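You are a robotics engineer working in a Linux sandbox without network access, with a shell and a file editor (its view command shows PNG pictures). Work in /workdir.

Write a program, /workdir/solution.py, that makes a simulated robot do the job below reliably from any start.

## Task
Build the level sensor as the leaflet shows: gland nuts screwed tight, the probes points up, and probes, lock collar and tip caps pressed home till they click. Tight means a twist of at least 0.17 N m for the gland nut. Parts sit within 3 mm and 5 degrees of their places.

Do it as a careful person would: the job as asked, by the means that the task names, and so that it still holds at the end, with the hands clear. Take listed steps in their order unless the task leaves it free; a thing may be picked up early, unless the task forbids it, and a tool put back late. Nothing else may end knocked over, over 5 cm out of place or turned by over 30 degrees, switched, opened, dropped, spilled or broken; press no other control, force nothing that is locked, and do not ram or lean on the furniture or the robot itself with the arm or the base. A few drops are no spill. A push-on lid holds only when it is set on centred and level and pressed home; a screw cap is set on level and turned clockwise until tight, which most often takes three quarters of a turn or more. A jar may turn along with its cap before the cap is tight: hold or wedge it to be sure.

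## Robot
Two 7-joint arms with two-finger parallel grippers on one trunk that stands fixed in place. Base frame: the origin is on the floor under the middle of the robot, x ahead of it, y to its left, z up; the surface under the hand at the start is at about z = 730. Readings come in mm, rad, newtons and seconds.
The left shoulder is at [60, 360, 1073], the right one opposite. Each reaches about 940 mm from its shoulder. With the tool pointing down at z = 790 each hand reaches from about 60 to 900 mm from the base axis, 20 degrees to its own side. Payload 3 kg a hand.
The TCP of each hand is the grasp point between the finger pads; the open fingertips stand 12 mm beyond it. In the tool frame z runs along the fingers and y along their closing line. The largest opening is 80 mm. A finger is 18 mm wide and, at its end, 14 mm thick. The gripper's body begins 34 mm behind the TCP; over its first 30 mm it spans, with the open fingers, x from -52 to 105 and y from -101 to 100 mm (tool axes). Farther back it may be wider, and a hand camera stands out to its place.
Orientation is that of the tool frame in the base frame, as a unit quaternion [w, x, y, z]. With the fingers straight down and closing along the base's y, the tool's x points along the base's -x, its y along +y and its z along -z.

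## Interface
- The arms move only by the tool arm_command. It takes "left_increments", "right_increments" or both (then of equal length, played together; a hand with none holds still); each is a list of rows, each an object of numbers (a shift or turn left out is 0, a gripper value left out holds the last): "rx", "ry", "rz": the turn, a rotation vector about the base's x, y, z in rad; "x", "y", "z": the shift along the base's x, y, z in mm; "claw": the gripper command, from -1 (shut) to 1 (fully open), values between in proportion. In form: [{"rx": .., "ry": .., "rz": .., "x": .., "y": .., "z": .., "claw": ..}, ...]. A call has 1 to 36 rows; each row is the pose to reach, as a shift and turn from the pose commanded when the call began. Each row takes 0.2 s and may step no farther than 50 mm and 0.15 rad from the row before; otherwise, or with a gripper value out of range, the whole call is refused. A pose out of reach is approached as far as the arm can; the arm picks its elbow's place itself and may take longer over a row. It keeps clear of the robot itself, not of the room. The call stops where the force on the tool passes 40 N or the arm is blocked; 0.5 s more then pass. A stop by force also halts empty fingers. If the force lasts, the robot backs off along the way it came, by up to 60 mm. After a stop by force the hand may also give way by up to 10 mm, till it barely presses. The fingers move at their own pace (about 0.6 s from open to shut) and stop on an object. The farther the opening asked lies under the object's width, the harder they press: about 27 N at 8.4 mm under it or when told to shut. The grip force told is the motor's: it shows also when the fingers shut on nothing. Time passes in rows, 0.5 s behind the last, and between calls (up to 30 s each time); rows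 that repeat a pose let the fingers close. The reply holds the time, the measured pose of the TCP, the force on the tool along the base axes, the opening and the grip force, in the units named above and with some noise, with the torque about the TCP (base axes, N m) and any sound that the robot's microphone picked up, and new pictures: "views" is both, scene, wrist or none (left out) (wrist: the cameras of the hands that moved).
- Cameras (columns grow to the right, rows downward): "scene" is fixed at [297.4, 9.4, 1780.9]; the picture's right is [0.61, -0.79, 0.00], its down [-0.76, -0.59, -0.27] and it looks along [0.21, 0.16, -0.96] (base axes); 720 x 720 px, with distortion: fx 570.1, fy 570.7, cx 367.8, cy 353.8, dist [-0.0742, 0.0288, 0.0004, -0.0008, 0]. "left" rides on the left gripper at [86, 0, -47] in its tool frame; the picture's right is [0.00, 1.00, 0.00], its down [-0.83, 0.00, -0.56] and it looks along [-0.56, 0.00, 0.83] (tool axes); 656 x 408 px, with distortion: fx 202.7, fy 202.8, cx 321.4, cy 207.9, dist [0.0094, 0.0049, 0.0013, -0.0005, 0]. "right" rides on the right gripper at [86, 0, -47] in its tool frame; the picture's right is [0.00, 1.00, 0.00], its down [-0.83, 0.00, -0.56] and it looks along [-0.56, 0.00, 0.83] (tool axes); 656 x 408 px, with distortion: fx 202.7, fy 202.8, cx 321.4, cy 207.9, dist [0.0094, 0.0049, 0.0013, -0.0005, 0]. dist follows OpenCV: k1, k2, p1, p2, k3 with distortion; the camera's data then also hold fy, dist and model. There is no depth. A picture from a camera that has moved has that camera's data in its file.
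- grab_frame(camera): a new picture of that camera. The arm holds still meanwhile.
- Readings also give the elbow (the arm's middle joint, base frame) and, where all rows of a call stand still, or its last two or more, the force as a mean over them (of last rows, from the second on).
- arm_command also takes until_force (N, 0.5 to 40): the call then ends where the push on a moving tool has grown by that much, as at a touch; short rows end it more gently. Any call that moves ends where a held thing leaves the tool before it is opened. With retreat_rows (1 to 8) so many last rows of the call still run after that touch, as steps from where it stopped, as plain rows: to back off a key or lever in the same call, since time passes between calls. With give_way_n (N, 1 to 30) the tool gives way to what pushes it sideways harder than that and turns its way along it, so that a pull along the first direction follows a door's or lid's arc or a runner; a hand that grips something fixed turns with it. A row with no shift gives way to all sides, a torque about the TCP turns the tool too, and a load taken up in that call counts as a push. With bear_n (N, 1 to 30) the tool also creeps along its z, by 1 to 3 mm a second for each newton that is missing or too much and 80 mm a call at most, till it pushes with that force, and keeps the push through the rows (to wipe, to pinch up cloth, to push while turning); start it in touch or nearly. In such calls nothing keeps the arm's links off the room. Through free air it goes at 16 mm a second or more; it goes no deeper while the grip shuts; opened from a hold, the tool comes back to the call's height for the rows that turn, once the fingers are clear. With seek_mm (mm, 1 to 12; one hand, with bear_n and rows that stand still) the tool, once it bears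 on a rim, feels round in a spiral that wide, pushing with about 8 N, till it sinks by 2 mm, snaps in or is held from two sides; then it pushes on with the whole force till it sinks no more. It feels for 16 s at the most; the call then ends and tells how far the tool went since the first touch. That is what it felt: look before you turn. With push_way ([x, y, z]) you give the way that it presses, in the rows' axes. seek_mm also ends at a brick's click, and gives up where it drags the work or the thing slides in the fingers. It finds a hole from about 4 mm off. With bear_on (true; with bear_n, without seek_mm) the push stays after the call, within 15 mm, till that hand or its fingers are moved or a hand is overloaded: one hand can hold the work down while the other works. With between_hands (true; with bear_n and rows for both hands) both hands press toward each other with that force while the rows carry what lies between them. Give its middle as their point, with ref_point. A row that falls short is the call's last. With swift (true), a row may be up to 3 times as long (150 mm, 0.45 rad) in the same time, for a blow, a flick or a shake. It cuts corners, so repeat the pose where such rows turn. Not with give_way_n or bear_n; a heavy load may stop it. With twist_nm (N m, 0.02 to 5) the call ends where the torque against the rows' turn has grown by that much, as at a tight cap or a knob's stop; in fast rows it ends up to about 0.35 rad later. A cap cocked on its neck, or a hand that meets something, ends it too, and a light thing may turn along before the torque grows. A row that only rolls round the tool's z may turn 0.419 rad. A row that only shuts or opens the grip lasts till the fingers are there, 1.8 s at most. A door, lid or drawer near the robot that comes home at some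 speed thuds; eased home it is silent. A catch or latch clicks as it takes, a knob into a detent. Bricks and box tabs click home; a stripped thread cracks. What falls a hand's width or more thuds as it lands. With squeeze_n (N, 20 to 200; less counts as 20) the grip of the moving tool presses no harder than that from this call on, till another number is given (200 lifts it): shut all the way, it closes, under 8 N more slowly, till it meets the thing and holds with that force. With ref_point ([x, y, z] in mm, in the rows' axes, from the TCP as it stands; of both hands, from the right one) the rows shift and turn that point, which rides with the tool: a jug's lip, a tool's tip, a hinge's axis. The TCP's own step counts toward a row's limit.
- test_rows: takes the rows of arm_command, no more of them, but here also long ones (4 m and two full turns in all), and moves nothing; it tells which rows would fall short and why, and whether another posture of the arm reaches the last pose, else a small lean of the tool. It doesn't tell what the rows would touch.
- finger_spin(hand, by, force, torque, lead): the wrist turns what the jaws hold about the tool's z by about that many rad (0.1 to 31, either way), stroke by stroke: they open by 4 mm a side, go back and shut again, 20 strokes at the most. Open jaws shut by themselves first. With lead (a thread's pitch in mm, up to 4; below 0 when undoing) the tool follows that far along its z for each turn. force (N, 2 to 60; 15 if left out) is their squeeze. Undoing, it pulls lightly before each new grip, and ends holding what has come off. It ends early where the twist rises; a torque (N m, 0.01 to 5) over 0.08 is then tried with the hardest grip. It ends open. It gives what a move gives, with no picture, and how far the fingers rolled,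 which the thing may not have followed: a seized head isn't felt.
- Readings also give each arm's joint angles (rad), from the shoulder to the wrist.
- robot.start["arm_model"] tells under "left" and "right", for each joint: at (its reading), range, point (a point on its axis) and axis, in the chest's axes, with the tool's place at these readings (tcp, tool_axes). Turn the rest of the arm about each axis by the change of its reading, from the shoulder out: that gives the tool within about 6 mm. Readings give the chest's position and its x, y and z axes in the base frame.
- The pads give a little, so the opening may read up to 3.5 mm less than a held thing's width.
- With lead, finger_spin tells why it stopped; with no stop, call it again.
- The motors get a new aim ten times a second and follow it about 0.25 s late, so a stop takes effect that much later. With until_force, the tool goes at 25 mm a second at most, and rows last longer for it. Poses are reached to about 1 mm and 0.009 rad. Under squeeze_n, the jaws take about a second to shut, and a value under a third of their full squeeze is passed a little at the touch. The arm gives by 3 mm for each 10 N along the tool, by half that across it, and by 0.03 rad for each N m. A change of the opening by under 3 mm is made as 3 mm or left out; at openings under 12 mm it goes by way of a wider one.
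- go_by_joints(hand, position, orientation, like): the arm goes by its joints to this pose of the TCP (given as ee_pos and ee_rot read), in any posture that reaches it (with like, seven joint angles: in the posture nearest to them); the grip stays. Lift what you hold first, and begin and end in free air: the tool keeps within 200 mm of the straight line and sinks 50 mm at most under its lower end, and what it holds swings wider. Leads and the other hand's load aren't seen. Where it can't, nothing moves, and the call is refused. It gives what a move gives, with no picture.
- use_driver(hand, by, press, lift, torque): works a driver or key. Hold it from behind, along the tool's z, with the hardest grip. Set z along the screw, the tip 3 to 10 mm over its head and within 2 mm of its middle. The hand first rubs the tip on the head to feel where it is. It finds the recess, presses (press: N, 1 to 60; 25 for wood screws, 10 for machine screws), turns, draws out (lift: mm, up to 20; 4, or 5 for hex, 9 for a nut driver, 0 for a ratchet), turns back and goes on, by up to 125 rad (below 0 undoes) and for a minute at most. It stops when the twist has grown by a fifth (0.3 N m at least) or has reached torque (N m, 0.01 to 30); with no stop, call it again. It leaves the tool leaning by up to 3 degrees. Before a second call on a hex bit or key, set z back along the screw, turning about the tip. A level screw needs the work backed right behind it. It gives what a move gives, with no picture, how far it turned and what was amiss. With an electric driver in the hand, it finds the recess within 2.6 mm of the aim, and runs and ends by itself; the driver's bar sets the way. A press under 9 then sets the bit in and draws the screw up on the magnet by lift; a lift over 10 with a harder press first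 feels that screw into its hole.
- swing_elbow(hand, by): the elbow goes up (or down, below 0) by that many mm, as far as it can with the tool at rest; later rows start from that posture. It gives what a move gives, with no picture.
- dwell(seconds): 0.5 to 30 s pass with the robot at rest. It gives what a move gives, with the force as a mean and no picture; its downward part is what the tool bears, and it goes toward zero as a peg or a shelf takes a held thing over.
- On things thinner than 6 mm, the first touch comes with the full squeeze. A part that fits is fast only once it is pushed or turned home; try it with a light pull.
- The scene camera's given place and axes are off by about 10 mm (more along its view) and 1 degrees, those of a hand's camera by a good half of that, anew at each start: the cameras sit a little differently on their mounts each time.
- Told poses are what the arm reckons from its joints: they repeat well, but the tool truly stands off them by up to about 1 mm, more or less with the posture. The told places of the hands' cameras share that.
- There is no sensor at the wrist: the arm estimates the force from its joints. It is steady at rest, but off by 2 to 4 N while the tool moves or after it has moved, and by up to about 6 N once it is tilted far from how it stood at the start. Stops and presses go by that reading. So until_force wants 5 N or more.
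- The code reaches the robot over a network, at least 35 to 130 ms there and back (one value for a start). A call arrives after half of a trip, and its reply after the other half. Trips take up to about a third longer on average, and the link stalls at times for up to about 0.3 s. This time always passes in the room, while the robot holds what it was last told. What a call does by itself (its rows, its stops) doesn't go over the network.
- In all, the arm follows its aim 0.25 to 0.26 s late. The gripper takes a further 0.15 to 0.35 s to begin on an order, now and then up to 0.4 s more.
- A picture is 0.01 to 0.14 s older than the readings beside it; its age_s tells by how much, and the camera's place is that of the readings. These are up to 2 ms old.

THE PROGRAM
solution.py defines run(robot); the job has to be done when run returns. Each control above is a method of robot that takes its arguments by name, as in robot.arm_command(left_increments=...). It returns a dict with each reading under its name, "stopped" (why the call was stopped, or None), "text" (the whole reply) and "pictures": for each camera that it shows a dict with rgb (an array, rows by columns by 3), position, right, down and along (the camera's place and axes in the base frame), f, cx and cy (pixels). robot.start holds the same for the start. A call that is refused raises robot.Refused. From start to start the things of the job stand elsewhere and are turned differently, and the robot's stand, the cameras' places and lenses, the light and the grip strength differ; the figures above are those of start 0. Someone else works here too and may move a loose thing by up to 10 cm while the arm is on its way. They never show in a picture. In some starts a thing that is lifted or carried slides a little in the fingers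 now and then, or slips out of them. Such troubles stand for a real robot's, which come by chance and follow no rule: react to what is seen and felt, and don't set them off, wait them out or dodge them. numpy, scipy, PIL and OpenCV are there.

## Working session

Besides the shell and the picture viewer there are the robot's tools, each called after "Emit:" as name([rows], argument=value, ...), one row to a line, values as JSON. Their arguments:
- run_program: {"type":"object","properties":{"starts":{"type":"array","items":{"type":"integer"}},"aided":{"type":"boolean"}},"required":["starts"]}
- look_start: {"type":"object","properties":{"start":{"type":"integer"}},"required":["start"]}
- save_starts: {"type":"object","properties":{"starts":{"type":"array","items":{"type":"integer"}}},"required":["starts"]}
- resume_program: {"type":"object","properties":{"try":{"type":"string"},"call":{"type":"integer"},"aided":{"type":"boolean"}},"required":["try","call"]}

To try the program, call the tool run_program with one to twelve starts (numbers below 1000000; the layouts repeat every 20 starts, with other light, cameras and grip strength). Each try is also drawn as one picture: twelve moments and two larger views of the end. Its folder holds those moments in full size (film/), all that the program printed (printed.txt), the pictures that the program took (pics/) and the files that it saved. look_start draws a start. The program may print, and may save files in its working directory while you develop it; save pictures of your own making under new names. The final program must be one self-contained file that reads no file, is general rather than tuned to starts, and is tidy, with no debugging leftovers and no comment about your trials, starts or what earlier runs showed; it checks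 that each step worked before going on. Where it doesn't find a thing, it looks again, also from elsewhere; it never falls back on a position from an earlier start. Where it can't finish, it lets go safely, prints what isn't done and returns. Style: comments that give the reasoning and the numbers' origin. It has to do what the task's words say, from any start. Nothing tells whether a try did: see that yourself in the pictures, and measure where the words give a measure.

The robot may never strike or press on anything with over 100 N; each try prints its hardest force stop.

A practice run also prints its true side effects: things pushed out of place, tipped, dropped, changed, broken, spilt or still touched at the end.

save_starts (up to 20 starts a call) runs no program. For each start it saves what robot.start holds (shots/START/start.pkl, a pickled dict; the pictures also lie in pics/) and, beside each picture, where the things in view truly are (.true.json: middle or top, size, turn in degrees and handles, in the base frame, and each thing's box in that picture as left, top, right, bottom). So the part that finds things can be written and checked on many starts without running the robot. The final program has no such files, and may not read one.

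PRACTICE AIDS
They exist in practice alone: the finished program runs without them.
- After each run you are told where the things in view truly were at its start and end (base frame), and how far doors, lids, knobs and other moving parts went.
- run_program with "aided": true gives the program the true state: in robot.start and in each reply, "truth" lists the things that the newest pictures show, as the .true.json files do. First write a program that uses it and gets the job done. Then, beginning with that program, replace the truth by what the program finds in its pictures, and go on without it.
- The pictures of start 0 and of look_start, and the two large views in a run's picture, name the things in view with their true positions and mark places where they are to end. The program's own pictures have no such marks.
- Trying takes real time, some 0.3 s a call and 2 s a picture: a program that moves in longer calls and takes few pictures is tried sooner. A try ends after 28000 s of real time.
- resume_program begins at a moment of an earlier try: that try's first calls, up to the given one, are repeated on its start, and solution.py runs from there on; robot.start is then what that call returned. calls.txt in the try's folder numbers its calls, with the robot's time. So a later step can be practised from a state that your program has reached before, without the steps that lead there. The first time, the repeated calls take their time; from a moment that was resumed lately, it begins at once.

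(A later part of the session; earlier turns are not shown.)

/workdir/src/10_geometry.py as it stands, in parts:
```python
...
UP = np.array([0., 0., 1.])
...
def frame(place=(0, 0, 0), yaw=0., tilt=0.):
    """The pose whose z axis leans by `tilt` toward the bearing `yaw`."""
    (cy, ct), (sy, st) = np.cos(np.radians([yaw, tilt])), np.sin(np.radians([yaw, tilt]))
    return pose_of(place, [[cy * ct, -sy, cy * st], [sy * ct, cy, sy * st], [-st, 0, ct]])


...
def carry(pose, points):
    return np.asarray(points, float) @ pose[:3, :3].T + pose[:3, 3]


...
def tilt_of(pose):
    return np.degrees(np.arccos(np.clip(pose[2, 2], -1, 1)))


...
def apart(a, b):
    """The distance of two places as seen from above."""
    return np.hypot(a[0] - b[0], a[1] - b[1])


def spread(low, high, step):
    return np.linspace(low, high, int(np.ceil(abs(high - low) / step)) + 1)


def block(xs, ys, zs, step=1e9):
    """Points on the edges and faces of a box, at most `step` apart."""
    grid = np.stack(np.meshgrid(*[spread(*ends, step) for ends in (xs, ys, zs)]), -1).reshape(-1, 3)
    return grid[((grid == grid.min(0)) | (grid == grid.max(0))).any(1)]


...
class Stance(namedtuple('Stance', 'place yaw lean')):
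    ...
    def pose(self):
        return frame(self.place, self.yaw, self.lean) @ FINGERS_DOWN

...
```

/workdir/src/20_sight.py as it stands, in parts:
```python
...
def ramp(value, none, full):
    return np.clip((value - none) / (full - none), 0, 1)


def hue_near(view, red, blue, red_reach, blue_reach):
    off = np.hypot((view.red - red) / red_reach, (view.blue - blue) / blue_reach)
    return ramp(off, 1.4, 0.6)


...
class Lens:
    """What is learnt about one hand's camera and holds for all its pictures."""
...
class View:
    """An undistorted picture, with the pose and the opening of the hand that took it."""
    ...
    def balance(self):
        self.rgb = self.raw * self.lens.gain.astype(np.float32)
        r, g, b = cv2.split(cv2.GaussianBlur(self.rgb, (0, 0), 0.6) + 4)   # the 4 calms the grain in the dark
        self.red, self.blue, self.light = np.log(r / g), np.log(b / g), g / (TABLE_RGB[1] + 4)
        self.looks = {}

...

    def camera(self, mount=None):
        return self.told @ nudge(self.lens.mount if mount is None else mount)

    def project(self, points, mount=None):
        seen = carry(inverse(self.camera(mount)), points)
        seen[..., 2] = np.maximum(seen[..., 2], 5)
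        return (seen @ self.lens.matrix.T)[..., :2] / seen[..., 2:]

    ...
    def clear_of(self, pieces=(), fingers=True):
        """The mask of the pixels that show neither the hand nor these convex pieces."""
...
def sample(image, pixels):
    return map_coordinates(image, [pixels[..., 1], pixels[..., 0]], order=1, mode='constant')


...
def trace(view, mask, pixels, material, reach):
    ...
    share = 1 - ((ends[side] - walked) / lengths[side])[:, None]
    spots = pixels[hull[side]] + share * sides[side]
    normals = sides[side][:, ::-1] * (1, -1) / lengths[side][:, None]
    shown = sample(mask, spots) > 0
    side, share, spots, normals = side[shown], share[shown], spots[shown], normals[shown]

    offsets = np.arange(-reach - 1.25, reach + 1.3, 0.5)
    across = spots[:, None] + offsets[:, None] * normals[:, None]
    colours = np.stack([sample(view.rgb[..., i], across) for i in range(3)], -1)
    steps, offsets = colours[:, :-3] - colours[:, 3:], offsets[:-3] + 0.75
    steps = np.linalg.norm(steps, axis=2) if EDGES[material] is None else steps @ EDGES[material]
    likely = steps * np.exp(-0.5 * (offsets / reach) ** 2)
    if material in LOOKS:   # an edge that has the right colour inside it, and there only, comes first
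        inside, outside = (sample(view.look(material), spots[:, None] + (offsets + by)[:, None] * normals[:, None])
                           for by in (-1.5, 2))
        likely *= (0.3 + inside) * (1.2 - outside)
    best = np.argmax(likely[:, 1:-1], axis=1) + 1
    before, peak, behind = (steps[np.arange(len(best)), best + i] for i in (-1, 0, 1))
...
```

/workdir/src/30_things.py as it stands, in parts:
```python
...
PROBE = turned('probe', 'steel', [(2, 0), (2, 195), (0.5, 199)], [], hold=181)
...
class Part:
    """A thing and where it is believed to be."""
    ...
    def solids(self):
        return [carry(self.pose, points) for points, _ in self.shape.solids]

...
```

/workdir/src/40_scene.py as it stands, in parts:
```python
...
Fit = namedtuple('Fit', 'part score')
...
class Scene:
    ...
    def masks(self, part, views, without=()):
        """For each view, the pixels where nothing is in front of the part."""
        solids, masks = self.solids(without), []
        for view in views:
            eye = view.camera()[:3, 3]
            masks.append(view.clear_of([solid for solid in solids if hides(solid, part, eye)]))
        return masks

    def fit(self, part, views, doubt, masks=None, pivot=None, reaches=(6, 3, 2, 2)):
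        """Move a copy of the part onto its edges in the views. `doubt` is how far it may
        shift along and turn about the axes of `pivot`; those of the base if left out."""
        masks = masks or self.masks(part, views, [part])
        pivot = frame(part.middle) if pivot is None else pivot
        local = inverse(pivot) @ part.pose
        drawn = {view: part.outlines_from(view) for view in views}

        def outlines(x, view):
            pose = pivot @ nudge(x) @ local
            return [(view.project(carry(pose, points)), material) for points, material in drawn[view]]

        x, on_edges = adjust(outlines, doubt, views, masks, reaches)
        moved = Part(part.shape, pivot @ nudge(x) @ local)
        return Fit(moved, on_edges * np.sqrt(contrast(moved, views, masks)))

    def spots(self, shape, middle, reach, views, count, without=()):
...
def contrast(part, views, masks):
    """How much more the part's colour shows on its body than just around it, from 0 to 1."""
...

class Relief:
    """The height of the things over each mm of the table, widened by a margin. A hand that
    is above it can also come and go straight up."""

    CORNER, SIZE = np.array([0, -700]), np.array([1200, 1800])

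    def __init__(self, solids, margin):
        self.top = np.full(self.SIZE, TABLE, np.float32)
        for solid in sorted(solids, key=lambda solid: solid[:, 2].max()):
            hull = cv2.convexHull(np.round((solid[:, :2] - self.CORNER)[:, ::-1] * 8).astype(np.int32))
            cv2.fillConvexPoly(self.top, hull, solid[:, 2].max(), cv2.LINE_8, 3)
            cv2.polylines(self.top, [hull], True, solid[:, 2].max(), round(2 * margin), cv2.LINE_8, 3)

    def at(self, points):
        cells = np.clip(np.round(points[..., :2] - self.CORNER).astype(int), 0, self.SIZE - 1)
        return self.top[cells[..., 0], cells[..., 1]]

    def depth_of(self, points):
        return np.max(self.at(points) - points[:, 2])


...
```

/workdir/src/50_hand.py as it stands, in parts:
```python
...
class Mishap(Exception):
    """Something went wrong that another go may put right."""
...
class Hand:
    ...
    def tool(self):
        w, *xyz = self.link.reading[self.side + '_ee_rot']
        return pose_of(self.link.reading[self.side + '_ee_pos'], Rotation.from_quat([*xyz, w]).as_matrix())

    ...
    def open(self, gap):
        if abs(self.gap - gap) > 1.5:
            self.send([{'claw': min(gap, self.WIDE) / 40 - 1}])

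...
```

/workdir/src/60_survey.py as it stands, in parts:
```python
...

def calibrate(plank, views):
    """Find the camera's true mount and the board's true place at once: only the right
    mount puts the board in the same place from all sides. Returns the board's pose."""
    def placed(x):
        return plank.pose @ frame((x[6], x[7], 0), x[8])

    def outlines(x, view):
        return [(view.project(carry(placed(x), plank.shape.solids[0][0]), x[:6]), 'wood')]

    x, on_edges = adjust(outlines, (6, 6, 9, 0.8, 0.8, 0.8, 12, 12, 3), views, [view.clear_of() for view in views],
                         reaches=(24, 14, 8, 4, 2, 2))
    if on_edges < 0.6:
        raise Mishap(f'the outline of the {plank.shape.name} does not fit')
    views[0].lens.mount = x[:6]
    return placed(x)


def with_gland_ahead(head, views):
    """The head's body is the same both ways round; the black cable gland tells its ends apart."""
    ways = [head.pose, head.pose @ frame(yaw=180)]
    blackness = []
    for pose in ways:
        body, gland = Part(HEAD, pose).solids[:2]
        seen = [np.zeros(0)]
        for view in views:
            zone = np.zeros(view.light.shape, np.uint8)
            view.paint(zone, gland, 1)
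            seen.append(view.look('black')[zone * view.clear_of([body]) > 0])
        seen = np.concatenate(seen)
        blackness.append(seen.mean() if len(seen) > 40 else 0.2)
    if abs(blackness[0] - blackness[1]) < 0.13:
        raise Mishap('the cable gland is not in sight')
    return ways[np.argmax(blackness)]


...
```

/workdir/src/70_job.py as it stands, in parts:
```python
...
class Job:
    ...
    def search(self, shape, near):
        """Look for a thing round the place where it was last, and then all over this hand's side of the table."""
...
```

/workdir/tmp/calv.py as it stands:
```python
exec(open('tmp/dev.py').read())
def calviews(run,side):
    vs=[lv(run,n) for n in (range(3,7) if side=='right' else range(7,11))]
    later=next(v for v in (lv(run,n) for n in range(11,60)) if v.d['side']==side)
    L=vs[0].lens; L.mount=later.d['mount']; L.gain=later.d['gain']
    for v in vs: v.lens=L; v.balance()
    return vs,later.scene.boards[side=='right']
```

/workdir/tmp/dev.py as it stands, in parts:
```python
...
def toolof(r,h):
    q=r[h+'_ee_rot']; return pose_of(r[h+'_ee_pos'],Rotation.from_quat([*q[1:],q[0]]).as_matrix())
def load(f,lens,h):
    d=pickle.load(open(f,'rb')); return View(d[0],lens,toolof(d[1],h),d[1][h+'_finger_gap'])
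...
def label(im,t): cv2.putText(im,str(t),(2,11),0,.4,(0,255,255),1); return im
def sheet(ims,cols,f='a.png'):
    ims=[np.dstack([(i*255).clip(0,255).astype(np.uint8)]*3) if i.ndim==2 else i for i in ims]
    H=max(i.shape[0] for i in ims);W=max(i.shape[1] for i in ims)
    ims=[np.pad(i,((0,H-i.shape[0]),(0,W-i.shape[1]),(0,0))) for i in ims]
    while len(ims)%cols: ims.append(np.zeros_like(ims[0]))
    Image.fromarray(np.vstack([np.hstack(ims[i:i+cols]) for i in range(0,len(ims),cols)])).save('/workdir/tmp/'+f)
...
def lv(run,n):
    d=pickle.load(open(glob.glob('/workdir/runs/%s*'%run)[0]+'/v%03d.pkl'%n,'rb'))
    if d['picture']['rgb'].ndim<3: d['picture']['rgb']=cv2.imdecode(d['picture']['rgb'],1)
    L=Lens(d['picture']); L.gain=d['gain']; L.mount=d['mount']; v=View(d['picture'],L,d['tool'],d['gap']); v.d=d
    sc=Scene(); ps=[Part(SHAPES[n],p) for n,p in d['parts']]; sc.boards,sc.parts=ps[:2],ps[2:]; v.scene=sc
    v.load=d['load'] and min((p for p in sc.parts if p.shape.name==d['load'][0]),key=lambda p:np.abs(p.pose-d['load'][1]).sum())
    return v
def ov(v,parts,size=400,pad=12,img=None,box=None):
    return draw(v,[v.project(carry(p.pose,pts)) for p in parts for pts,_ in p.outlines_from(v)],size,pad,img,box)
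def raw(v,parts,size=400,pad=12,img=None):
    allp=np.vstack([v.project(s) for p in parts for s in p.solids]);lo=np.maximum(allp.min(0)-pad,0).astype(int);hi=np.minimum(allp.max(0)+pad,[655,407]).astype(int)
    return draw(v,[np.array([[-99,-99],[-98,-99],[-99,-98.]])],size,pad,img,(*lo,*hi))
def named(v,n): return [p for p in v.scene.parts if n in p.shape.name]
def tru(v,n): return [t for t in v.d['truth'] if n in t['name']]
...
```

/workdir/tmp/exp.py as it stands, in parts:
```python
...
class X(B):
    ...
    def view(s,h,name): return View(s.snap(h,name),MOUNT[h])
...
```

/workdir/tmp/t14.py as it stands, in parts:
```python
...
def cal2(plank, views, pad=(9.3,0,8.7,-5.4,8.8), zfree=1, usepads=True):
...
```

```bash
cd /workdir; cat > tmp/t15.py <<'EOF'
exec(open('tmp/t14.py').read().split("if __name__ ")[0].split("if __name__=='__main__':\n  for s")[0])
import re
for s in (0,21,22,24,27,28,34,37):
    run='013_start%d'%s
    log=open('runs/%s/log.txt'%run).read().split('\n')
    # groups of three looks before a 'best ... nut'
    groups=[]
    for i,l in enumerate(log):
        if 'best' in l and 'gland nut' in l and all('look v' in log[i-k] and 'right' in log[i-k] for k in (1,2,3)) and int(re.search(r'look v(\d+)',log[i-1]).group(1))>11:
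            groups.append([int(re.search(r'look v(\d+)',log[i-k]).group(1)) for k in (3,2,1)])
    vs,b=calviews(run,'right'); b0=vs[0].scene.boards[1]
    ms=[cal2(b0,vs,usepads=False,zfree=0)[0][:6], cal2(b0,vs,pad=(8.95,0.1,9.2,-5.5,9.3))[0][:6], cal2(b0,vs,pad=(8.95,0.1,9.2,-5.5,9.3),zfree=0)[0][:6]]
    for g in groups[:3]:
        V=[lv(run,n) for n in g]; sc=V[0].scene
        t=min(tru(V[-1],'nut'),key=lambda t:apart(t['centre'],V[-1].tool[:3,3]))
        nxt=lv(run,g[-1]+1); p=min(named(nxt,'nut'),key=lambda p:apart(p.middle,t['centre']))
        out=[]
        for m in ms:
            for v in V: v.lens.mount=m
            f=nxt.scene.fit(p,V,(4,4,4,20,20,20),reaches=(4,3,2,2))
            out.append('%s %.2f'%(f.part.middle-t['centre'],f.score))
        print(s,g,*out)
EOF
python tmp/t15.py
```

```text
0 [33, 34, 35] [-0.02  0.08  0.12] 0.70 [0.03 0.16 0.02] 0.69 [0.02 0.16 0.01] 0.69
0 [40, 41, 42] [ 0.19 -0.73  0.02] 0.75 [ 0.19 -0.63 -0.06] 0.75 [ 0.19 -0.65 -0.07] 0.75
0 [47, 48, 49] [ 0.   -0.18  0.34] 0.76 [ 0.01 -0.17  0.17] 0.74 [ 0.   -0.16  0.17] 0.74
21 [33, 34, 35] [-0.07  0.38 -0.48] 0.63 [-0.2   0.14 -0.44] 0.73 [-0.17  0.17 -0.47] 0.71
21 [40, 41, 42] [ 0.24  0.69 -0.63] 0.63 [-0.19  0.35 -0.46] 0.61 [-0.12  0.52 -0.66] 0.62
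21 [47, 48, 49] [ 0.07 -0.23 -0.16] 0.61 [ 0.24  0.12 -0.28] 0.72 [ 0.17  0.   -0.32] 0.71
22 [33, 34, 35] [-0.14 -0.01 -0.86] 0.56 [ 0.13  0.23 -0.32] 0.63 [ 0.1   0.21 -0.37] 0.63
22 [40, 41, 42] [ 0.    0.04 -1.05] 0.57 [ 0.18 -0.06 -0.51] 0.62 [ 0.15 -0.06 -0.56] 0.63
22 [47, 48, 49] [ 0.76 -0.62 -0.75] 0.62 [ 0.44 -0.73 -1.03] 0.64 [ 0.44 -0.76 -0.98] 0.63
24 [46, 47, 48] [-0.86  0.17  0.51] 0.72 [-0.72  0.19  0.12] 0.70 [-0.61  0.22  0.11] 0.68
24 [53, 54, 55] [-0.17  0.28  0.6 ] 0.71 [0.02 0.24 0.17] 0.71 [0.14 0.24 0.14] 0.68
24 [57, 58, 59] [-0.11 -0.17  0.54] 0.70 [ 0.13 -0.26  0.14] 0.72 [ 0.24 -0.27  0.15] 0.71
27 [33, 34, 35] [ 0.21 -0.19  0.9 ] 0.62 [ 0.26 -0.18  0.42] 0.63 [ 0.22 -0.21  0.5 ] 0.63
27 [40, 41, 42] [-0.01  0.24  0.55] 0.74 [-0.03  0.21  0.07] 0.75 [-0.06  0.22  0.12] 0.74
27 [43, 44, 45] [-0.09  0.17  0.61] 0.78 [-0.06  0.15  0.1 ] 0.77 [-0.08  0.16  0.18] 0.78
28 [33, 34, 35] [-0.96  0.14  0.27] 0.61 [-0.85  0.65 -0.64] 0.59 [-0.83  0.64 -0.69] 0.60
28 [39, 40, 41] [ 83.75 -27.57  -3.78] 0.78 [ 84.59 -27.03  -4.24] 0.75 [ 84.38 -27.16  -4.08] 0.75
28 [42, 43, 44] [-1.88  1.11 -1.24] 0.62 [-1.21  1.21 -1.99] 0.60 [-1.15  1.17 -1.91] 0.65
34 [46, 47, 48] [-0.93 -0.07  0.84] 0.64 [-0.93 -0.4   0.19] 0.69 [-0.91 -0.36  0.22] 0.70
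34 [53, 54, 55] [-0.64  0.35  0.  ] 0.57 [-0.99  0.39 -0.57] 0.65 [-0.94  0.34 -0.55] 0.65
34 [60, 61, 62] [-0.61  1.25  0.79] 0.64 [-0.52  0.96  0.02] 0.66 [-0.56  0.96  0.03] 0.66
37 [33, 34, 35] [-0.33  0.96  2.32] 0.67 [-0.33  0.95  1.32] 0.67 [-0.33  0.89  1.34] 0.68
37 [40, 41, 42] [-0.47  0.94  1.66] 0.69 [-0.18  1.14  0.56] 0.71 [-0.08  1.15  0.96] 0.71
37 [47, 48, 49] [0.09 0.46 1.7 ] 0.73 [-0.01  0.49  0.67] 0.74 [-0.14  0.54  0.88] 0.75
```

```bash
cd /workdir; python - <<'EOF'
import re
p='src/60_survey.py'; s=open(p).read()
old=s[s.index('def calibrate('):s.index('def with_gland_ahead')]
new='''def calibrate(plank, views):
    """Find the camera's true mount and the board's true place at once: only the right mount puts the
    board in the same place from all sides, and the pads where they are. Returns the board's pose."""
    def placed(x):
        return plank.pose @ frame(x[6:9], x[9])

    def outlines(x, view):
        pads = [block((-9, 9), side * (view.gap / 2 + np.array([0.1, 9.2])), (-5.5, 9.3)) for side in (-1, 1)]
        return ([(view.project(carry(placed(x), plank.shape.solids[0][0]), x[:6]), 'wood')]
                + [(view.project(carry(view.tool, pad), x[:6]), 'black') for pad in pads])

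    x, on_edges = adjust(outlines, (6, 6, 9, 0.8, 0.8, 0.8, 12, 12, 1, 3), views,
                         [view.clear_of(fingers=False) for view in views], reaches=(24, 14, 8, 4, 2, 2))
    if on_edges < 0.55:
        raise Mishap(f'the outline of the {plank.shape.name} does not fit')
    views[0].lens.mount = x[:6]
    return plank.pose @ frame((x[6], x[7], 0), x[9])


'''
open(p,'w').write(s.replace(old,new))
EOF
cat > tmp/t15.py <<'EOF'
exec(open('tmp/t14.py').read().split("if __name__ ")[0].split("if __name__=='__main__':\n  for s")[0])
_a=adjust
def adjust(*a,**k):
    global ON
    r=_a(*a,**k); ON=r[1]; return r
for s in (0,21,22,24,27,28,34,37):
  for side in ('left','right'):
    vs,b=calviews('013_start%d'%s,side); b0=vs[0].scene.boards[side=='right']
    m=cal2(b0,vs,pad=(8.95,0.1,9.2,-5.5,9.3))[0][:6]
    vs[0].lens.mount=np.zeros(6)
    calibrate(b0,vs); print(s,side,m,vs[0].lens.mount-m,'%.2f'%ON)
EOF
python tmp/t15.py
```

```text
0 left [-1.05 -2.38 -0.79  0.41 -0.31 -0.17] [-0.01 -0.04 -0.01 -0.01  0.    0.  ] 0.80
0 right [ 0.35 -2.18 -9.28  0.01  0.1  -0.27] [-0.1  -0.04 -0.04 -0.01  0.03 -0.04] 0.82
21 left [-1.48  3.96  3.53 -0.89  0.63 -0.19] [ 0.   -0.04 -0.   -0.01 -0.   -0.  ] 0.79
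21 right [ 0.05  1.37 -6.16  0.09 -0.29 -0.14] [-0.1  -0.01 -0.   -0.    0.03 -0.05] 0.80
22 left [-3.61 -3.31  7.62  0.08  0.32 -0.26] [ 0.01 -0.03 -0.01 -0.01 -0.    0.  ] 0.77
22 right [ 1.32 -5.88 11.65 -0.36  0.01 -0.55] [-0.01 -0.04 -0.01 -0.01  0.   -0.  ] 0.77
24 left [-4.12 -2.74  4.98 -0.2   0.64 -0.08] [-0.01 -0.01  0.   -0.    0.    0.  ] 0.76
24 right [-0.99  4.69 -3.2   0.16  0.24  0.1 ] [-0.01 -0.01 -0.02 -0.01  0.    0.  ] 0.78
27 left [-5.07 -4.84 -6.4  -0.5   0.31 -0.24] [ 0.   -0.05 -0.01 -0.01 -0.    0.  ] 0.81
27 right [ 7.05 -0.52  3.59 -0.14  0.48  0.18] [ 0.03 -0.03 -0.01 -0.01 -0.01  0.02] 0.76
28 left [-0.11 -0.45  6.65 -0.15  0.2   0.14] [-0.   -0.05 -0.   -0.01  0.   -0.  ] 0.77
28 right [-2.79  1.15 -1.12 -0.3   0.18 -0.6 ] [ 0.01 -0.01  0.   -0.    0.   -0.02] 0.74
34 left [ 2.21 -2.07 -0.23 -0.11  0.31 -0.09] [ 0.01 -0.05 -0.01 -0.01 -0.    0.  ] 0.77
34 right [ 1.75  4.17 -4.53 -0.11  0.15  0.78] [ 0.   -0.03 -0.01 -0.01 -0.    0.  ] 0.75
37 left [ 5.21 -0.43 -4.69 -0.08  0.84  0.29] [-0.01 -0.01 -0.   -0.    0.   -0.01] 0.75
37 right [-1.65 -3.78 -2.34  0.51  0.49  0.29] [-0.07 -0.01  0.04  0.    0.02 -0.02] 0.72
```

```bash
cd /workdir; grep -A14 '== probe' runs/013_start21/log.txt | head -50 | cut -c1-170; cat > tmp/t12.py <<'EOF'
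exec(open('tmp/dev.py').read())
ims=[]
for run,ns in (('013_start21',(8,9,60,61)),('013_start22',(7,10,60,61))):
    for n in ns:
        v=lv(run,n); ps=named(v,'probe')
        ims.append(label(raw(v,ps,480,15),(run,n)))
sheet(ims,4)
EOF
python tmp/t12.py; ls runs/008_start0 runs/008_start0/pics | head -60; ls runs/009_start0/pics | tr '\n' ' '
```

```text
 747.7 #357 == probe at the cable gland round 0
 756.5 #362   look v058 left [535.9 188.4 855.4] -0 -0
 759.3 #365   look v059 left [518.2 164.3 856.4] -75 -0
 759.3 #365     fit(track) 0.69 sensor head d [ 1.1 -0.1  0. ]
 759.3 #365   track True [512.6 188.1 730. ] 179.9 []
 764.4 #369   look v060 left [697.1 576.2 943.3] -75 -0
 767.5 #372   look v061 left [714.4 600.9 943.5] 0 0
 767.5 #372   best 0.14 probe [689.9 600.5 839.9] t180 err [-0.1  0.5 -2.1] truetilt 0
 767.5 #372   search
 772.5 #377   look v062 left [620.1 601.2 861.7] -0 -0
 778.9 #382   look v063 left [685.  620.1 920.6] -75 -0
 782.0 #385   look v064 left [668.5 588.9 920.3] -150 0
 782.0 #385   best 0.02 probe [541.8 506.3 838.7] t0 err [-148.2  -93.7   -3.3] truetilt 0
 782.0 #385   best 0.17 probe [612.5 551.2 838.5] t0 err [-77.5 -48.8  -3.5] truetilt 0
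 782.0 #385   best 0.13 probe [611.2 507.1 838.5] t0 err [-78.8 -92.9  -3.5] truetilt 0
--
 785.7 #388 == probe at the cable gland round 1
 785.7 #388   found_in None clicks 0
 788.5 #392   look v065 left [672.  633.3 943.4] -135 0
 791.8 #395   look v066 left [702.6 629.6 943.6] -60 -0
 791.8 #395   best 0.02 probe [688.7 648.5 838.6] t0 err [ 43.7 -27.5  -3.4] truetilt 1
 791.8 #395   search
 793.1 #398   look v067 left [679.4 668.5 919.7] -60 0
 798.7 #403   look v068 left [671.  645.8 920. ] 15 0
 801.6 #406   look v069 left [689.2 676.3 919.9] 90 -0
 801.6 #406   best 0.23 probe [607.9 797.  829.5] t0 err [-20.1  23.  -12.5] truetilt 0
 801.6 #406   best 0.22 probe [611.7 788.  829.5] t0 err [-16.3  14.  -12.5] truetilt 0
 801.6 #406   best 0.35 probe [627.2 775.  829.6] t0 err [ -0.8   1.  -12.4] truetilt 0
 803.4 #409   look v070 left [714.3 705.2 920.2] 90 -0
 806.3 #412   look v071 left [695.6 721.5 920.5] 15 0
 812.1 #417   look v072 left [703.6 743.4 920.3] -60 -0
--
 861.1 #465 == probe at the cable gland round 2
 861.1 #465   found_in None clicks 0
 866.5 #469   look v088 left [701.8 723.1 942.5] 60 0
 869.3 #472   look v089 left [714.4 694.4 943.9] -15 -0
 869.3 #472   best 0.02 probe [689.3 700.6 838.8] t0 err [ 37.3 269.6  -3.2] truetilt 1
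 869.3 #472   search
 870.9 #475   look v090 left [669.9 706.6 861.8] -15 -0
 875.8 #478   look v091 left [709.5 705.5 862.1] -165 -0
 878.7 #481   look v092 left [689.4 771.1 861.8] -90 0
 878.7 #481   best 0.11 probe [561.7 742.9 829.6] t0 err [-90.3 311.9 -12.4] truetilt 1
 878.7 #481   best 0.00 probe [766.2 700.5 829.5] t0 err [114.2 269.5 -12.5] truetilt 1
 878.7 #481   best 0.09 probe [723.  571.2 838.6] t0 err [ 71.  140.2  -3.4] truetilt 1
 880.5 #484   look v093 left [713.9 746.6 862.4] -90 -0
 883.7 #487   look v094 left [695.3 731.2 862.1] -15 0
 886.9 #490   look v095 left [709.7 707.  861.5] 75 -0
--
 935.3 #536 == probe at the cable gland round 3
 935.3 #536   found_in None clicks 0
runs/008_start0:
calls.txt
film
film.png
lie0.pkl
lie1.pkl
lie2.pkl
nuta.pkl
nutb.pkl
nutc.pkl
pics
pr0G.pkl
pr0H.pkl
pr0a.pkl
pr0b.pkl
pr0c.pkl
pr0d.pkl
pr0e.pkl
pr0f.pkl
pr0g.pkl
pr0h.pkl
pr0i.pkl
pr1G.pkl
pr1H.pkl
pr1a.pkl
pr1b.pkl
pr1c.pkl
pr1d.pkl
pr1e.pkl
pr1f.pkl
pr1g.pkl
pr1h.pkl
pr1i.pkl
pr2G.pkl
pr2H.pkl
pr2a.pkl
pr2b.pkl
pr2c.pkl
pr2d.pkl
pr2e.pkl
pr2f.pkl
pr2g.pkl
pr2h.pkl
pr2i.pkl
printed.txt
solution.py

runs/008_start0/pics:
226_right.json
226_right.png
231_right.json
231_right.png
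236_scene.json
236_scene.png
238_scene.json
238_scene.png
241_scene.json
241_scene.png
243_right.json
243_right.png
384_scene.json 384_scene.png 435_scene.json 435_scene.png 440_right.json 440_right.png 442_right.json 442_right.png 445_right.json 445_right.png 449_right.json 449_right.png 452_right.json 452_right.png 453_scene.json 453_scene.png 458_right.json 458_right.png 459_scene.json 459_scene.png 461_right.json 461_right.png 463_right.json 463_right.png 464_scene.json 464_scene.png 467_right.json 467_right.png 468_scene.json 468_scene.png 471_right.json 471_right.png 473_right.json 473_right.png 476_right.json 476_right.png 477_scene.json 477_scene.png 481_right.json 481_right.png 482_scene.json 482_scene.png 484_right.json 484_right.png 486_right.json 486_right.png 487_scene.json 487_scene.png 490_right.json 490_right.png 491_scene.json 491_scene.png 494_right.json 494_right.png 498_right.json 498_right.png 501_right.json 501_right.png 502_scene.json 502_scene.png 507_right.json 507_right.png 508_scene.json 508_scene.png 510_right.json 510_right.png 512_right.json 512_right.png 513_scene.json 513_scene.png 516_right.json 516_right.png 517_scene.json 517_scene.png 522_right.json 522_right.png 527_right.json 527_right.png 528_scene.json 528_scene.png 533_right.json 533_right.png 534_scene.json 534_scene.png 536_right.json 536_right.png 537_scene.json 537_scene.png 540_right.json 540_right.png 541_scene.json 541_scene.png 545_right.json 545_right.png 551_right.json 551_right.png 555_right.json 555_right.png 569_right.json 569_right.png 572_right.json 572_right.png 573_scene.json 573_scene.png 577_right.json 577_right.png 583_right.json 583_right.png 587_right.json 587_right.png 601_right.json 601_right.png 604_right.json 604_right.png 605_scene.json 605_scene.png 608_right.json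 608_right.png 610_right.json 610_right.png 613_right.json 613_right.png 616_right.json 616_right.png 
```

View /workdir/tmp/a.png

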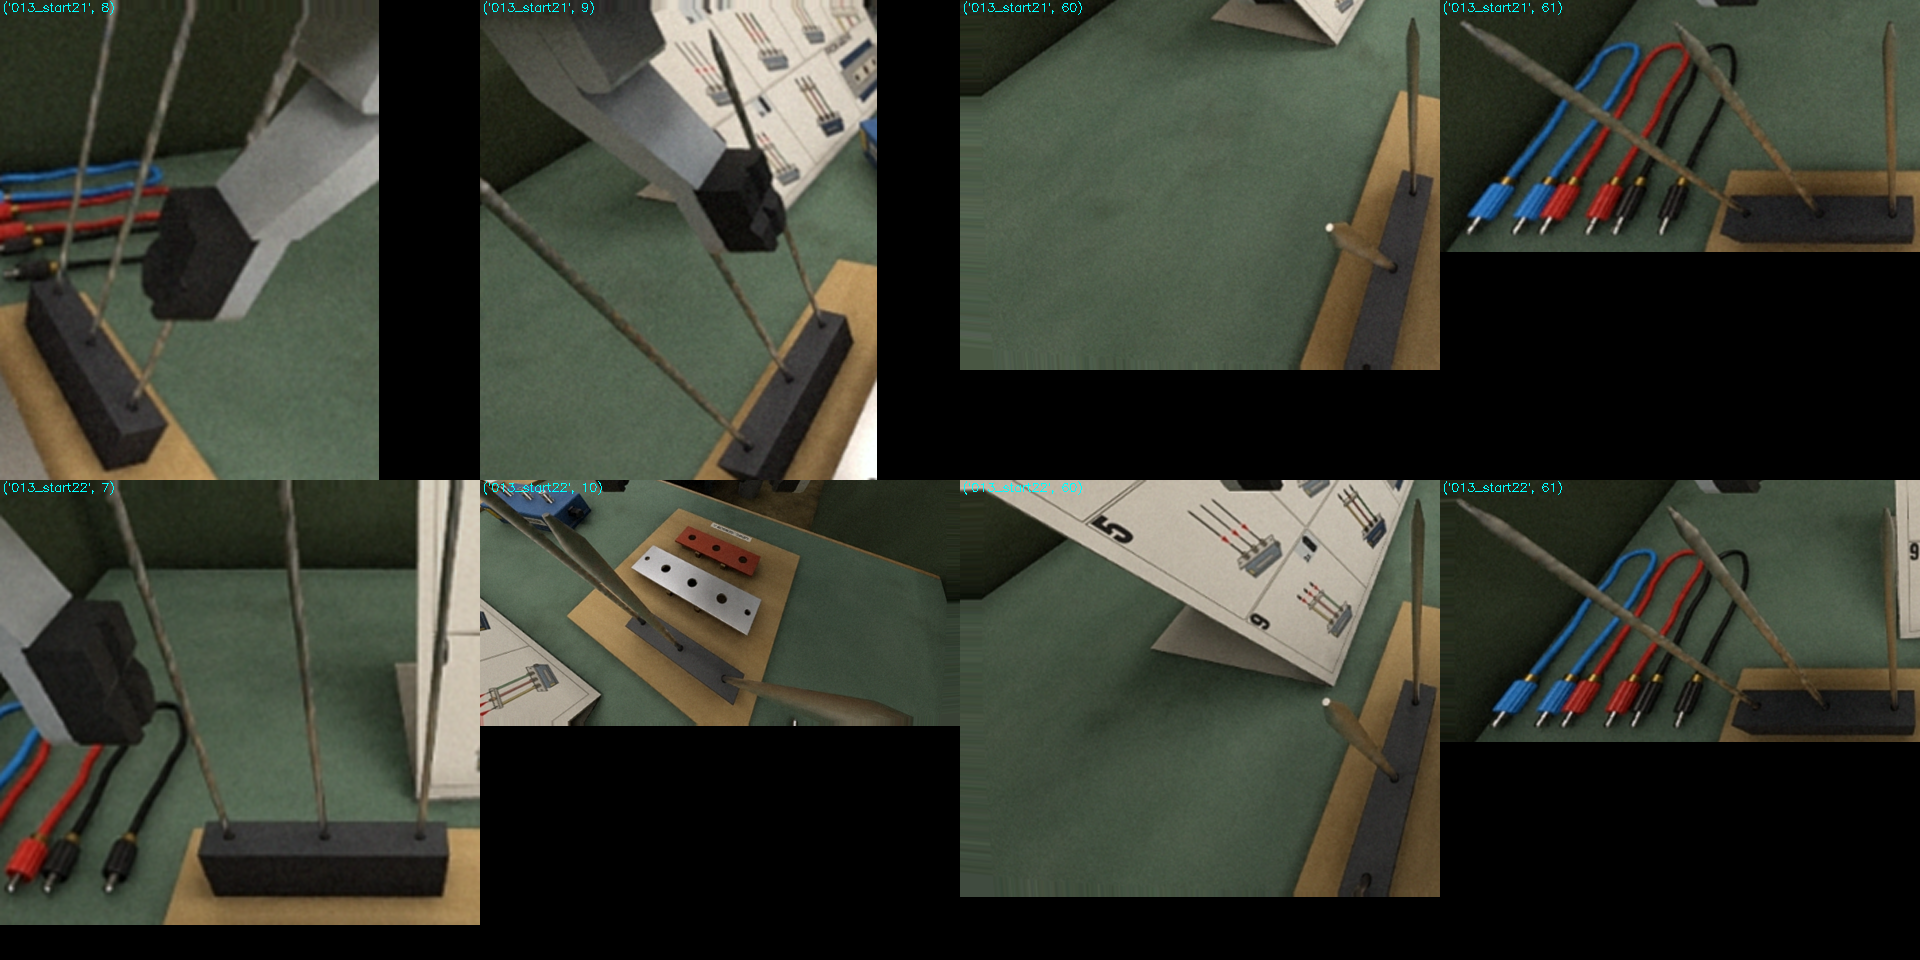

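```bash
cd /workdir; cat > tmp/t12.py <<'EOF'
exec(open('tmp/dev.py').read())
def thin(v,k=25):
    med=cv2.medianBlur(v.rgb.clip(0,255).astype(np.uint8),k).astype(np.float32)
    sm=cv2.GaussianBlur(v.rgb,(0,0),0.6)
    d=np.linalg.norm(sm-med,axis=2)
    return ramp(d,7,16)*hue_near(v,0.08,-0.27,0.36,0.42)
ims=[]
vs=[lv('013_start21',8),lv('013_start21',61),lv('013_start22',10),lv('013_start21',69)]
for n in ('pr0G','pr0e','pr1h','pr2i'):
    d=pickle.load(open('runs/008_start0/%s.pkl'%n,'rb'))
    L=Lens(d[0]); h='left' if np.linalg.norm(np.array(d[1]['left_ee_pos'])-d[0]['position'])<150 else 'right'
    v=View(d[0],L,toolof(d[1],h),d[1][h+'_finger_gap']); vs.append(v)
for v in vs:
    ims+= [v.rgb.clip(0,255).astype(np.uint8)[::-1,::-1],thin(v)[::-1,::-1]]
sheet(ims,4)
EOF
python tmp/t12.py
```

```text
(no output)
```

View /workdir/tmp/a.png

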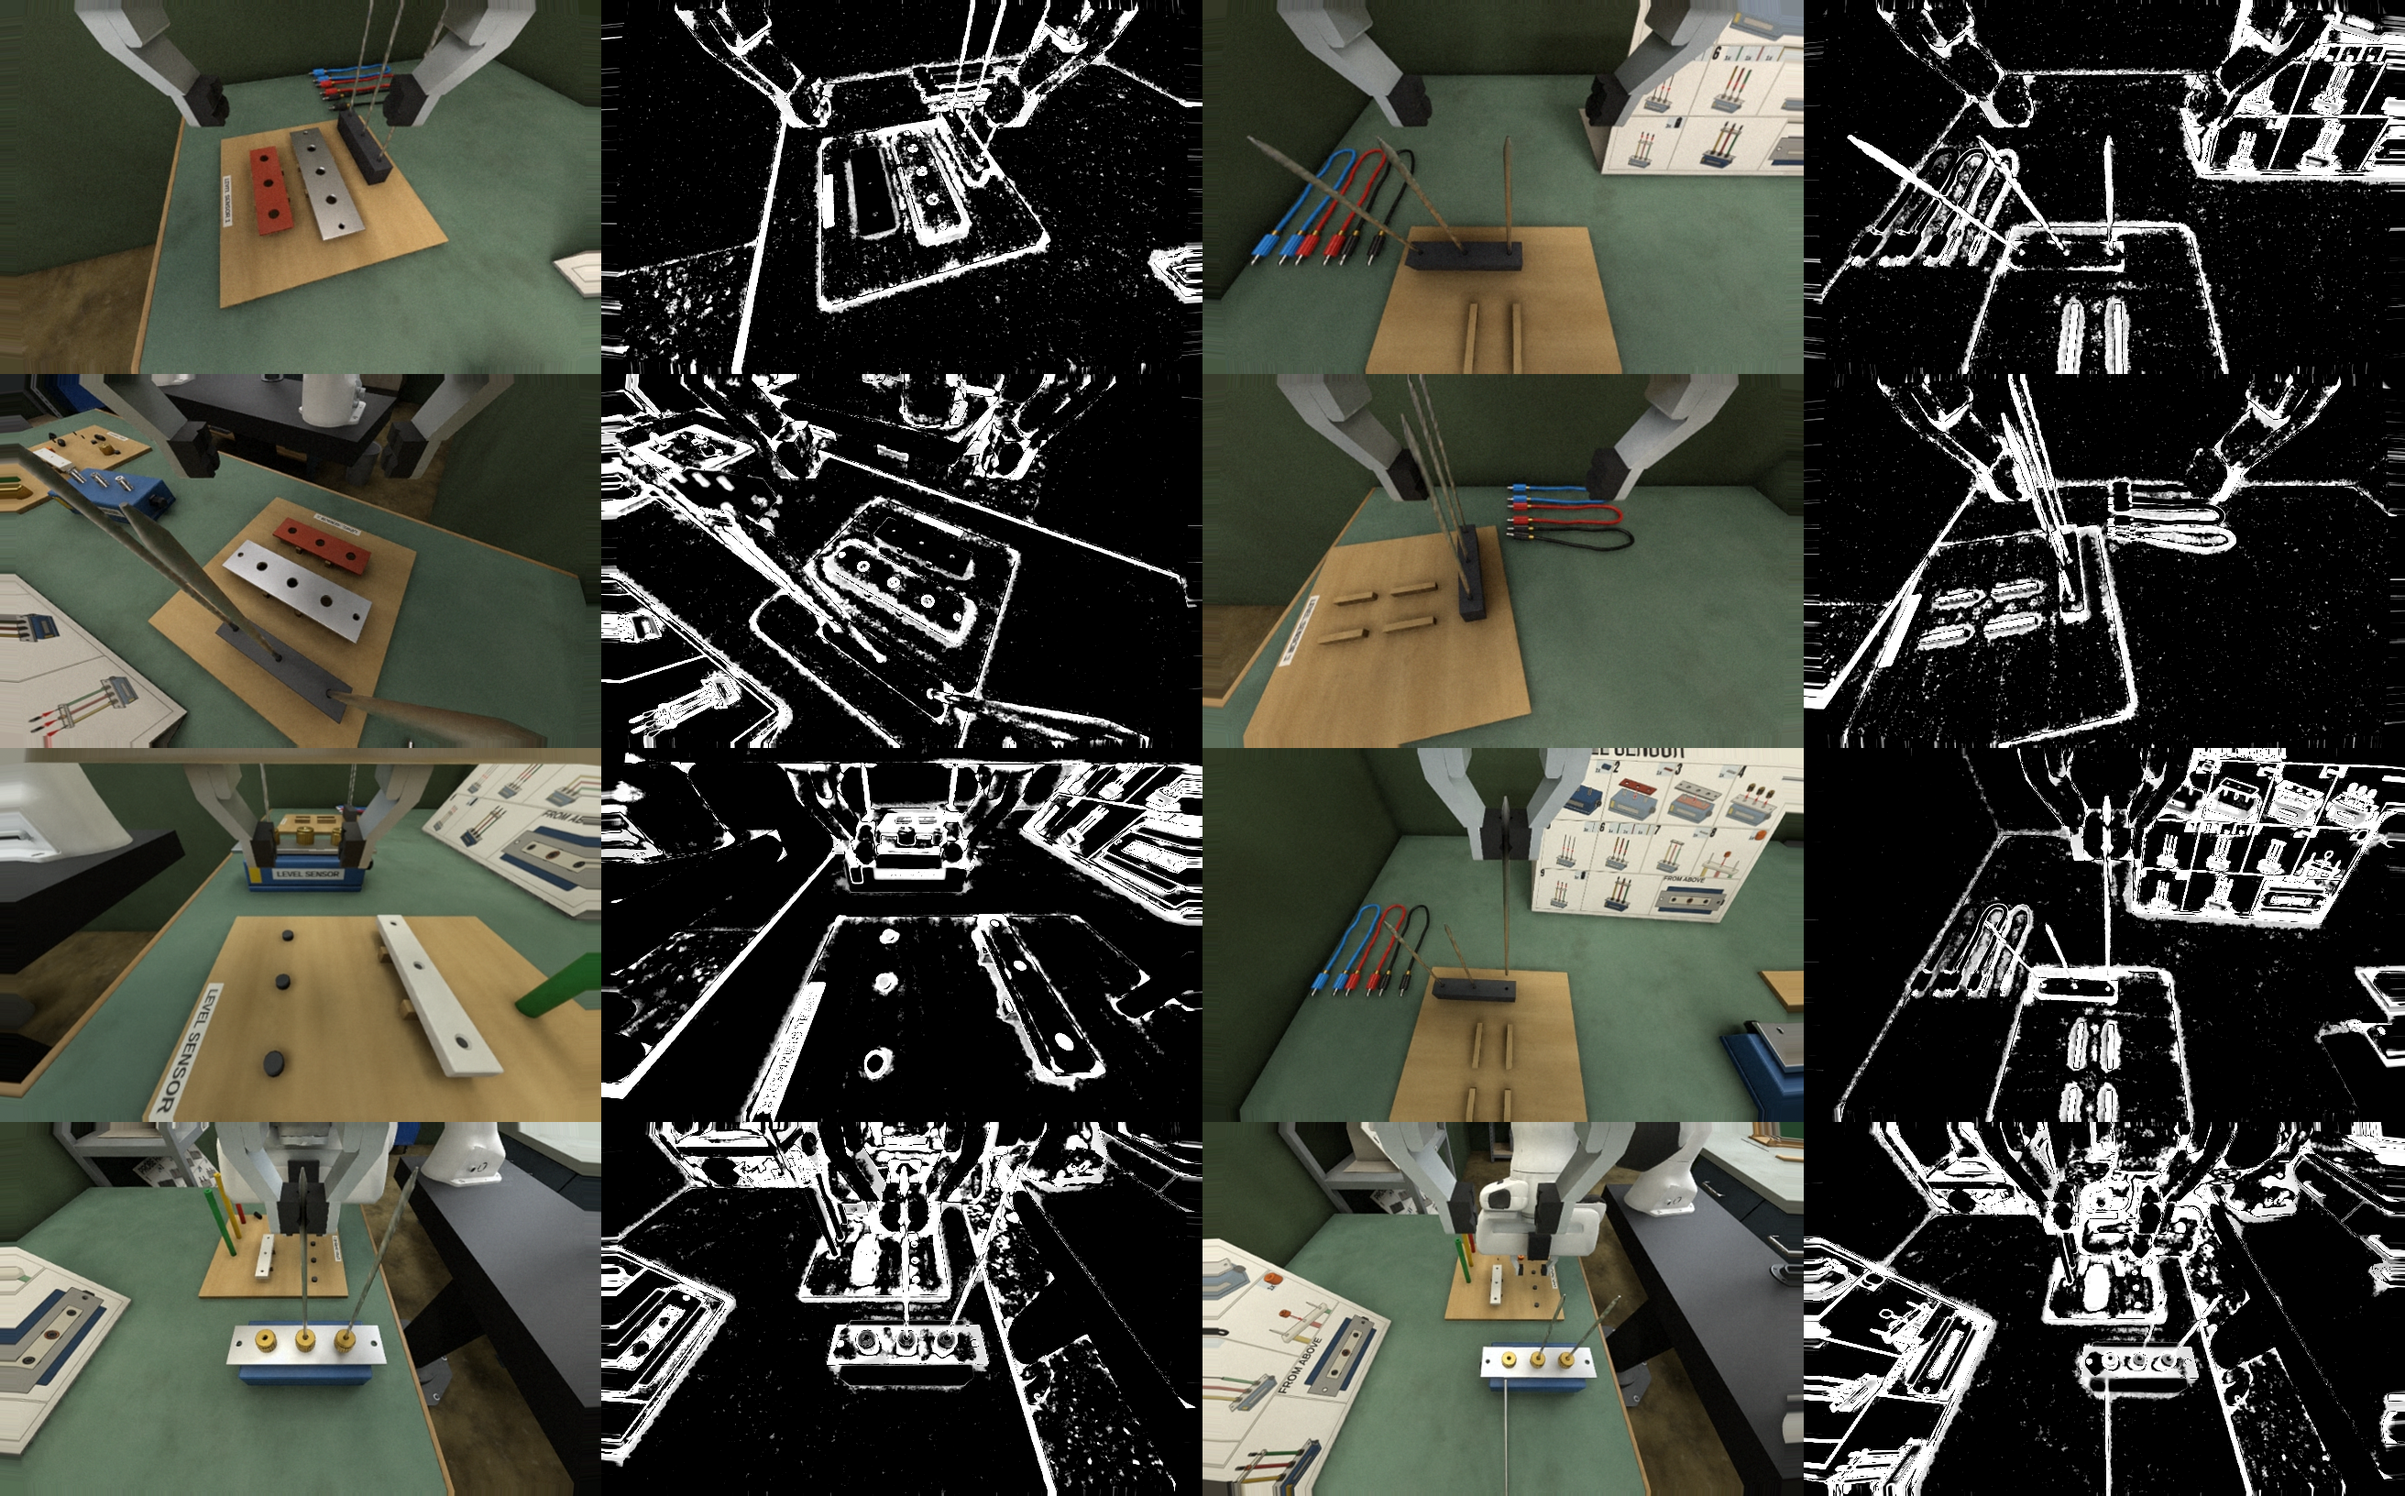

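```bash
cd /workdir; python - <<'EOF'
p='src/40_scene.py'; s=open(p).read()
s=s.replace('''        return Fit(moved, on_edges * np.sqrt(contrast(moved, views, masks)))
''','''        return Fit(moved, on_edges * np.sqrt((streak if part.shape is PROBE else contrast)(moved, views, masks)))
''')
s=s.replace('''class Relief:
''','''def streak(part, views, masks):
    """A probe mirrors its surroundings and has no colour of its own. This tells how
    much of it differs in the same way from what is on its left and on its right."""
    axis = carry(part.pose, np.outer(spread(0, part.shape.height - 8, 3), UP))
    differences = []
    for view, mask in zip(views, masks):
        pixels = view.project(axis)
        sight = axis - view.camera()[:3, 3]
        aside = np.cross(sight, part.axis)
        aside = view.project(axis + aside / np.linalg.norm(aside, axis=1)[:, None] * part.shape.width / 2) - pixels
        aside *= 1 + 2 / np.maximum(np.linalg.norm(aside, axis=1), 0.1)[:, None]   # two pixels beyond its edge
        on, left, right = (view.colours(pixels + side * aside) for side in (0, -1, 1))
        differences.append(((on - left) * (on - right)).sum(1)[sample(mask, pixels) > 0])
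    differences = np.concatenate(differences)
    return ramp(differences, 20, 150).sum() / max(len(differences), 15)


class Relief:
''')
open(p,'w').write(s)
p='src/20_sight.py'; s=open(p).read()
s=s.replace('''    def camera(self, mount=None):
''','''    def colours(self, pixels):
        return np.stack([sample(self.rgb[..., i], pixels) for i in range(3)], -1)

    def camera(self, mount=None):
''')
s=s.replace("    colours = np.stack([sample(view.rgb[..., i], across) for i in range(3)], -1)\n","    colours = view.colours(across)\n")
open(p,'w').write(s)
EOF
cat > tmp/t12.py <<'EOF'
exec(open('tmp/dev.py').read())
ims=[]
for run,ns in (('013_start21',(60,61)),('013_start22',(60,61)),('013_start21',(8,9)),('013_start28',(7,10)),('013_start37',(7,8)),('013_start34',(9,10))):
    vs=[lv(run,n) for n in ns]; sc=vs[0].scene
    if ns[0]<20:
        l=lv(run,12); sc=l.scene
        for v in vs: v.lens=l.lens; v.balance()
    for p in [q for q in sc.parts if q.shape is PROBE]:
        f=sc.fit(p,vs,(1.5,1.5,1.5,1.5,1.5,0),pivot=frame(p.foot+30*UP),reaches=(7,4,3,2,2))
        m=sc.masks(p,vs,[p])
        t=min(tru(vs[-1],'probe'),key=lambda t:apart(t['centre'],p.middle))
        fal=[]
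        for d in ((25,0,0),(0,25,0),(-25,0,0),(18,18,0),(-40,30,0)):
            q=Part(PROBE,frame(d)@p.pose); fal.append(sc.fit(q,vs,(1.5,1.5,1.5,1.5,1.5,0),pivot=frame(q.foot+30*UP),reaches=(7,4,3,2,2)).score)
        print(run,ns,'%.2f streak %.2f'%(f.score,streak(f.part,vs,m)),f.part.middle-t['centre'],'tilt %.1f'%tilt_of(f.part.pose),t['tilt'],'false',np.array(fal))
        if ns[0]==60: ims.append(ov(vs[1],[f.part],500))
sheet(ims,6)
EOF
python tmp/t12.py
```

```text
013_start21 (60, 61) 0.75 streak 0.86 [-0.17  0.5  -0.19] tilt 0.1 0 false [0.13 0.1  0.2  0.1  0.18]
013_start21 (60, 61) 0.66 streak 0.80 [-0.13  0.41 -1.77] tilt 0.3 0 false [0.09 0.14 0.26 0.09 0.13]
013_start21 (60, 61) 0.58 streak 0.72 [ 0.37  2.03 -2.09] tilt 1.0 0 false [0.14 0.16 0.16 0.2  0.09]
013_start22 (60, 61) 0.40 streak 0.53 [ 0.96 -0.01 -3.69] tilt 1.6 1 false [0.21 0.09 0.19 0.11 0.13]
013_start22 (60, 61) 0.64 streak 0.68 [ 0.17  0.1  -0.58] tilt 0.8 1 false [0.04 0.1  0.17 0.03 0.08]
013_start22 (60, 61) 0.59 streak 0.68 [-0.11  1.78 -2.51] tilt 0.9 0 false [0.13 0.1  0.09 0.1  0.06]
013_start21 (8, 9) 0.53 streak 0.69 [1.21 1.71 0.8 ] tilt 1.3 1 false [0.1  0.15 0.16 0.09 0.31]
013_start21 (8, 9) 0.58 streak 0.70 [0.44 0.9  0.45] tilt 0.4 0 false [0.14 0.15 0.33 0.1  0.25]
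013_start21 (8, 9) 0.69 streak 0.81 [-0.36  0.96 -0.18] tilt 0.5 1 false [0.11 0.1  0.14 0.15 0.09]
013_start28 (7, 10) 0.59 streak 0.76 [-0.04  0.73 -0.32] tilt 0.4 1 false [0.05 0.09 0.24 0.03 0.06]
013_start28 (7, 10) 0.58 streak 0.82 [ 0.34  0.59 -0.03] tilt 0.7 0 false [0.19 0.03 0.28 0.01 0.13]
013_start28 (7, 10) 0.56 streak 0.74 [-0.84  0.83  0.49] tilt 0.7 1 false [0.   0.12 0.07 0.13 0.07]
013_start37 (7, 8) 0.45 streak 0.72 [1.9  0.89 0.17] tilt 2.9 0 false [0.4  0.15 0.47 0.25 0.13]
013_start37 (7, 8) 0.60 streak 0.76 [ 1.02 -0.14  0.72] tilt 0.5 0 false [0.09 0.21 0.46 0.03 0.17]
013_start37 (7, 8) 0.58 streak 0.70 [0.83 0.13 0.84] tilt 0.4 0 false [0.13 0.09 0.12 0.04 0.17]
013_start34 (9, 10) 0.72 streak 0.87 [ 0.11 -0.48 -0.1 ] tilt 0.2 0 false [0.08 0.26 0.13 0.1  0.17]
013_start34 (9, 10) 0.56 streak 0.88 [ 0.35 -0.59 -1.73] tilt 0.5 0 false [0.05 0.06 0.11 0.02 0.21]
013_start34 (9, 10) 0.63 streak 0.68 [ 1.17 -0.24  0.04] tilt 0.1 0 false [0.07 0.04 0.04 0.02 0.04]
```

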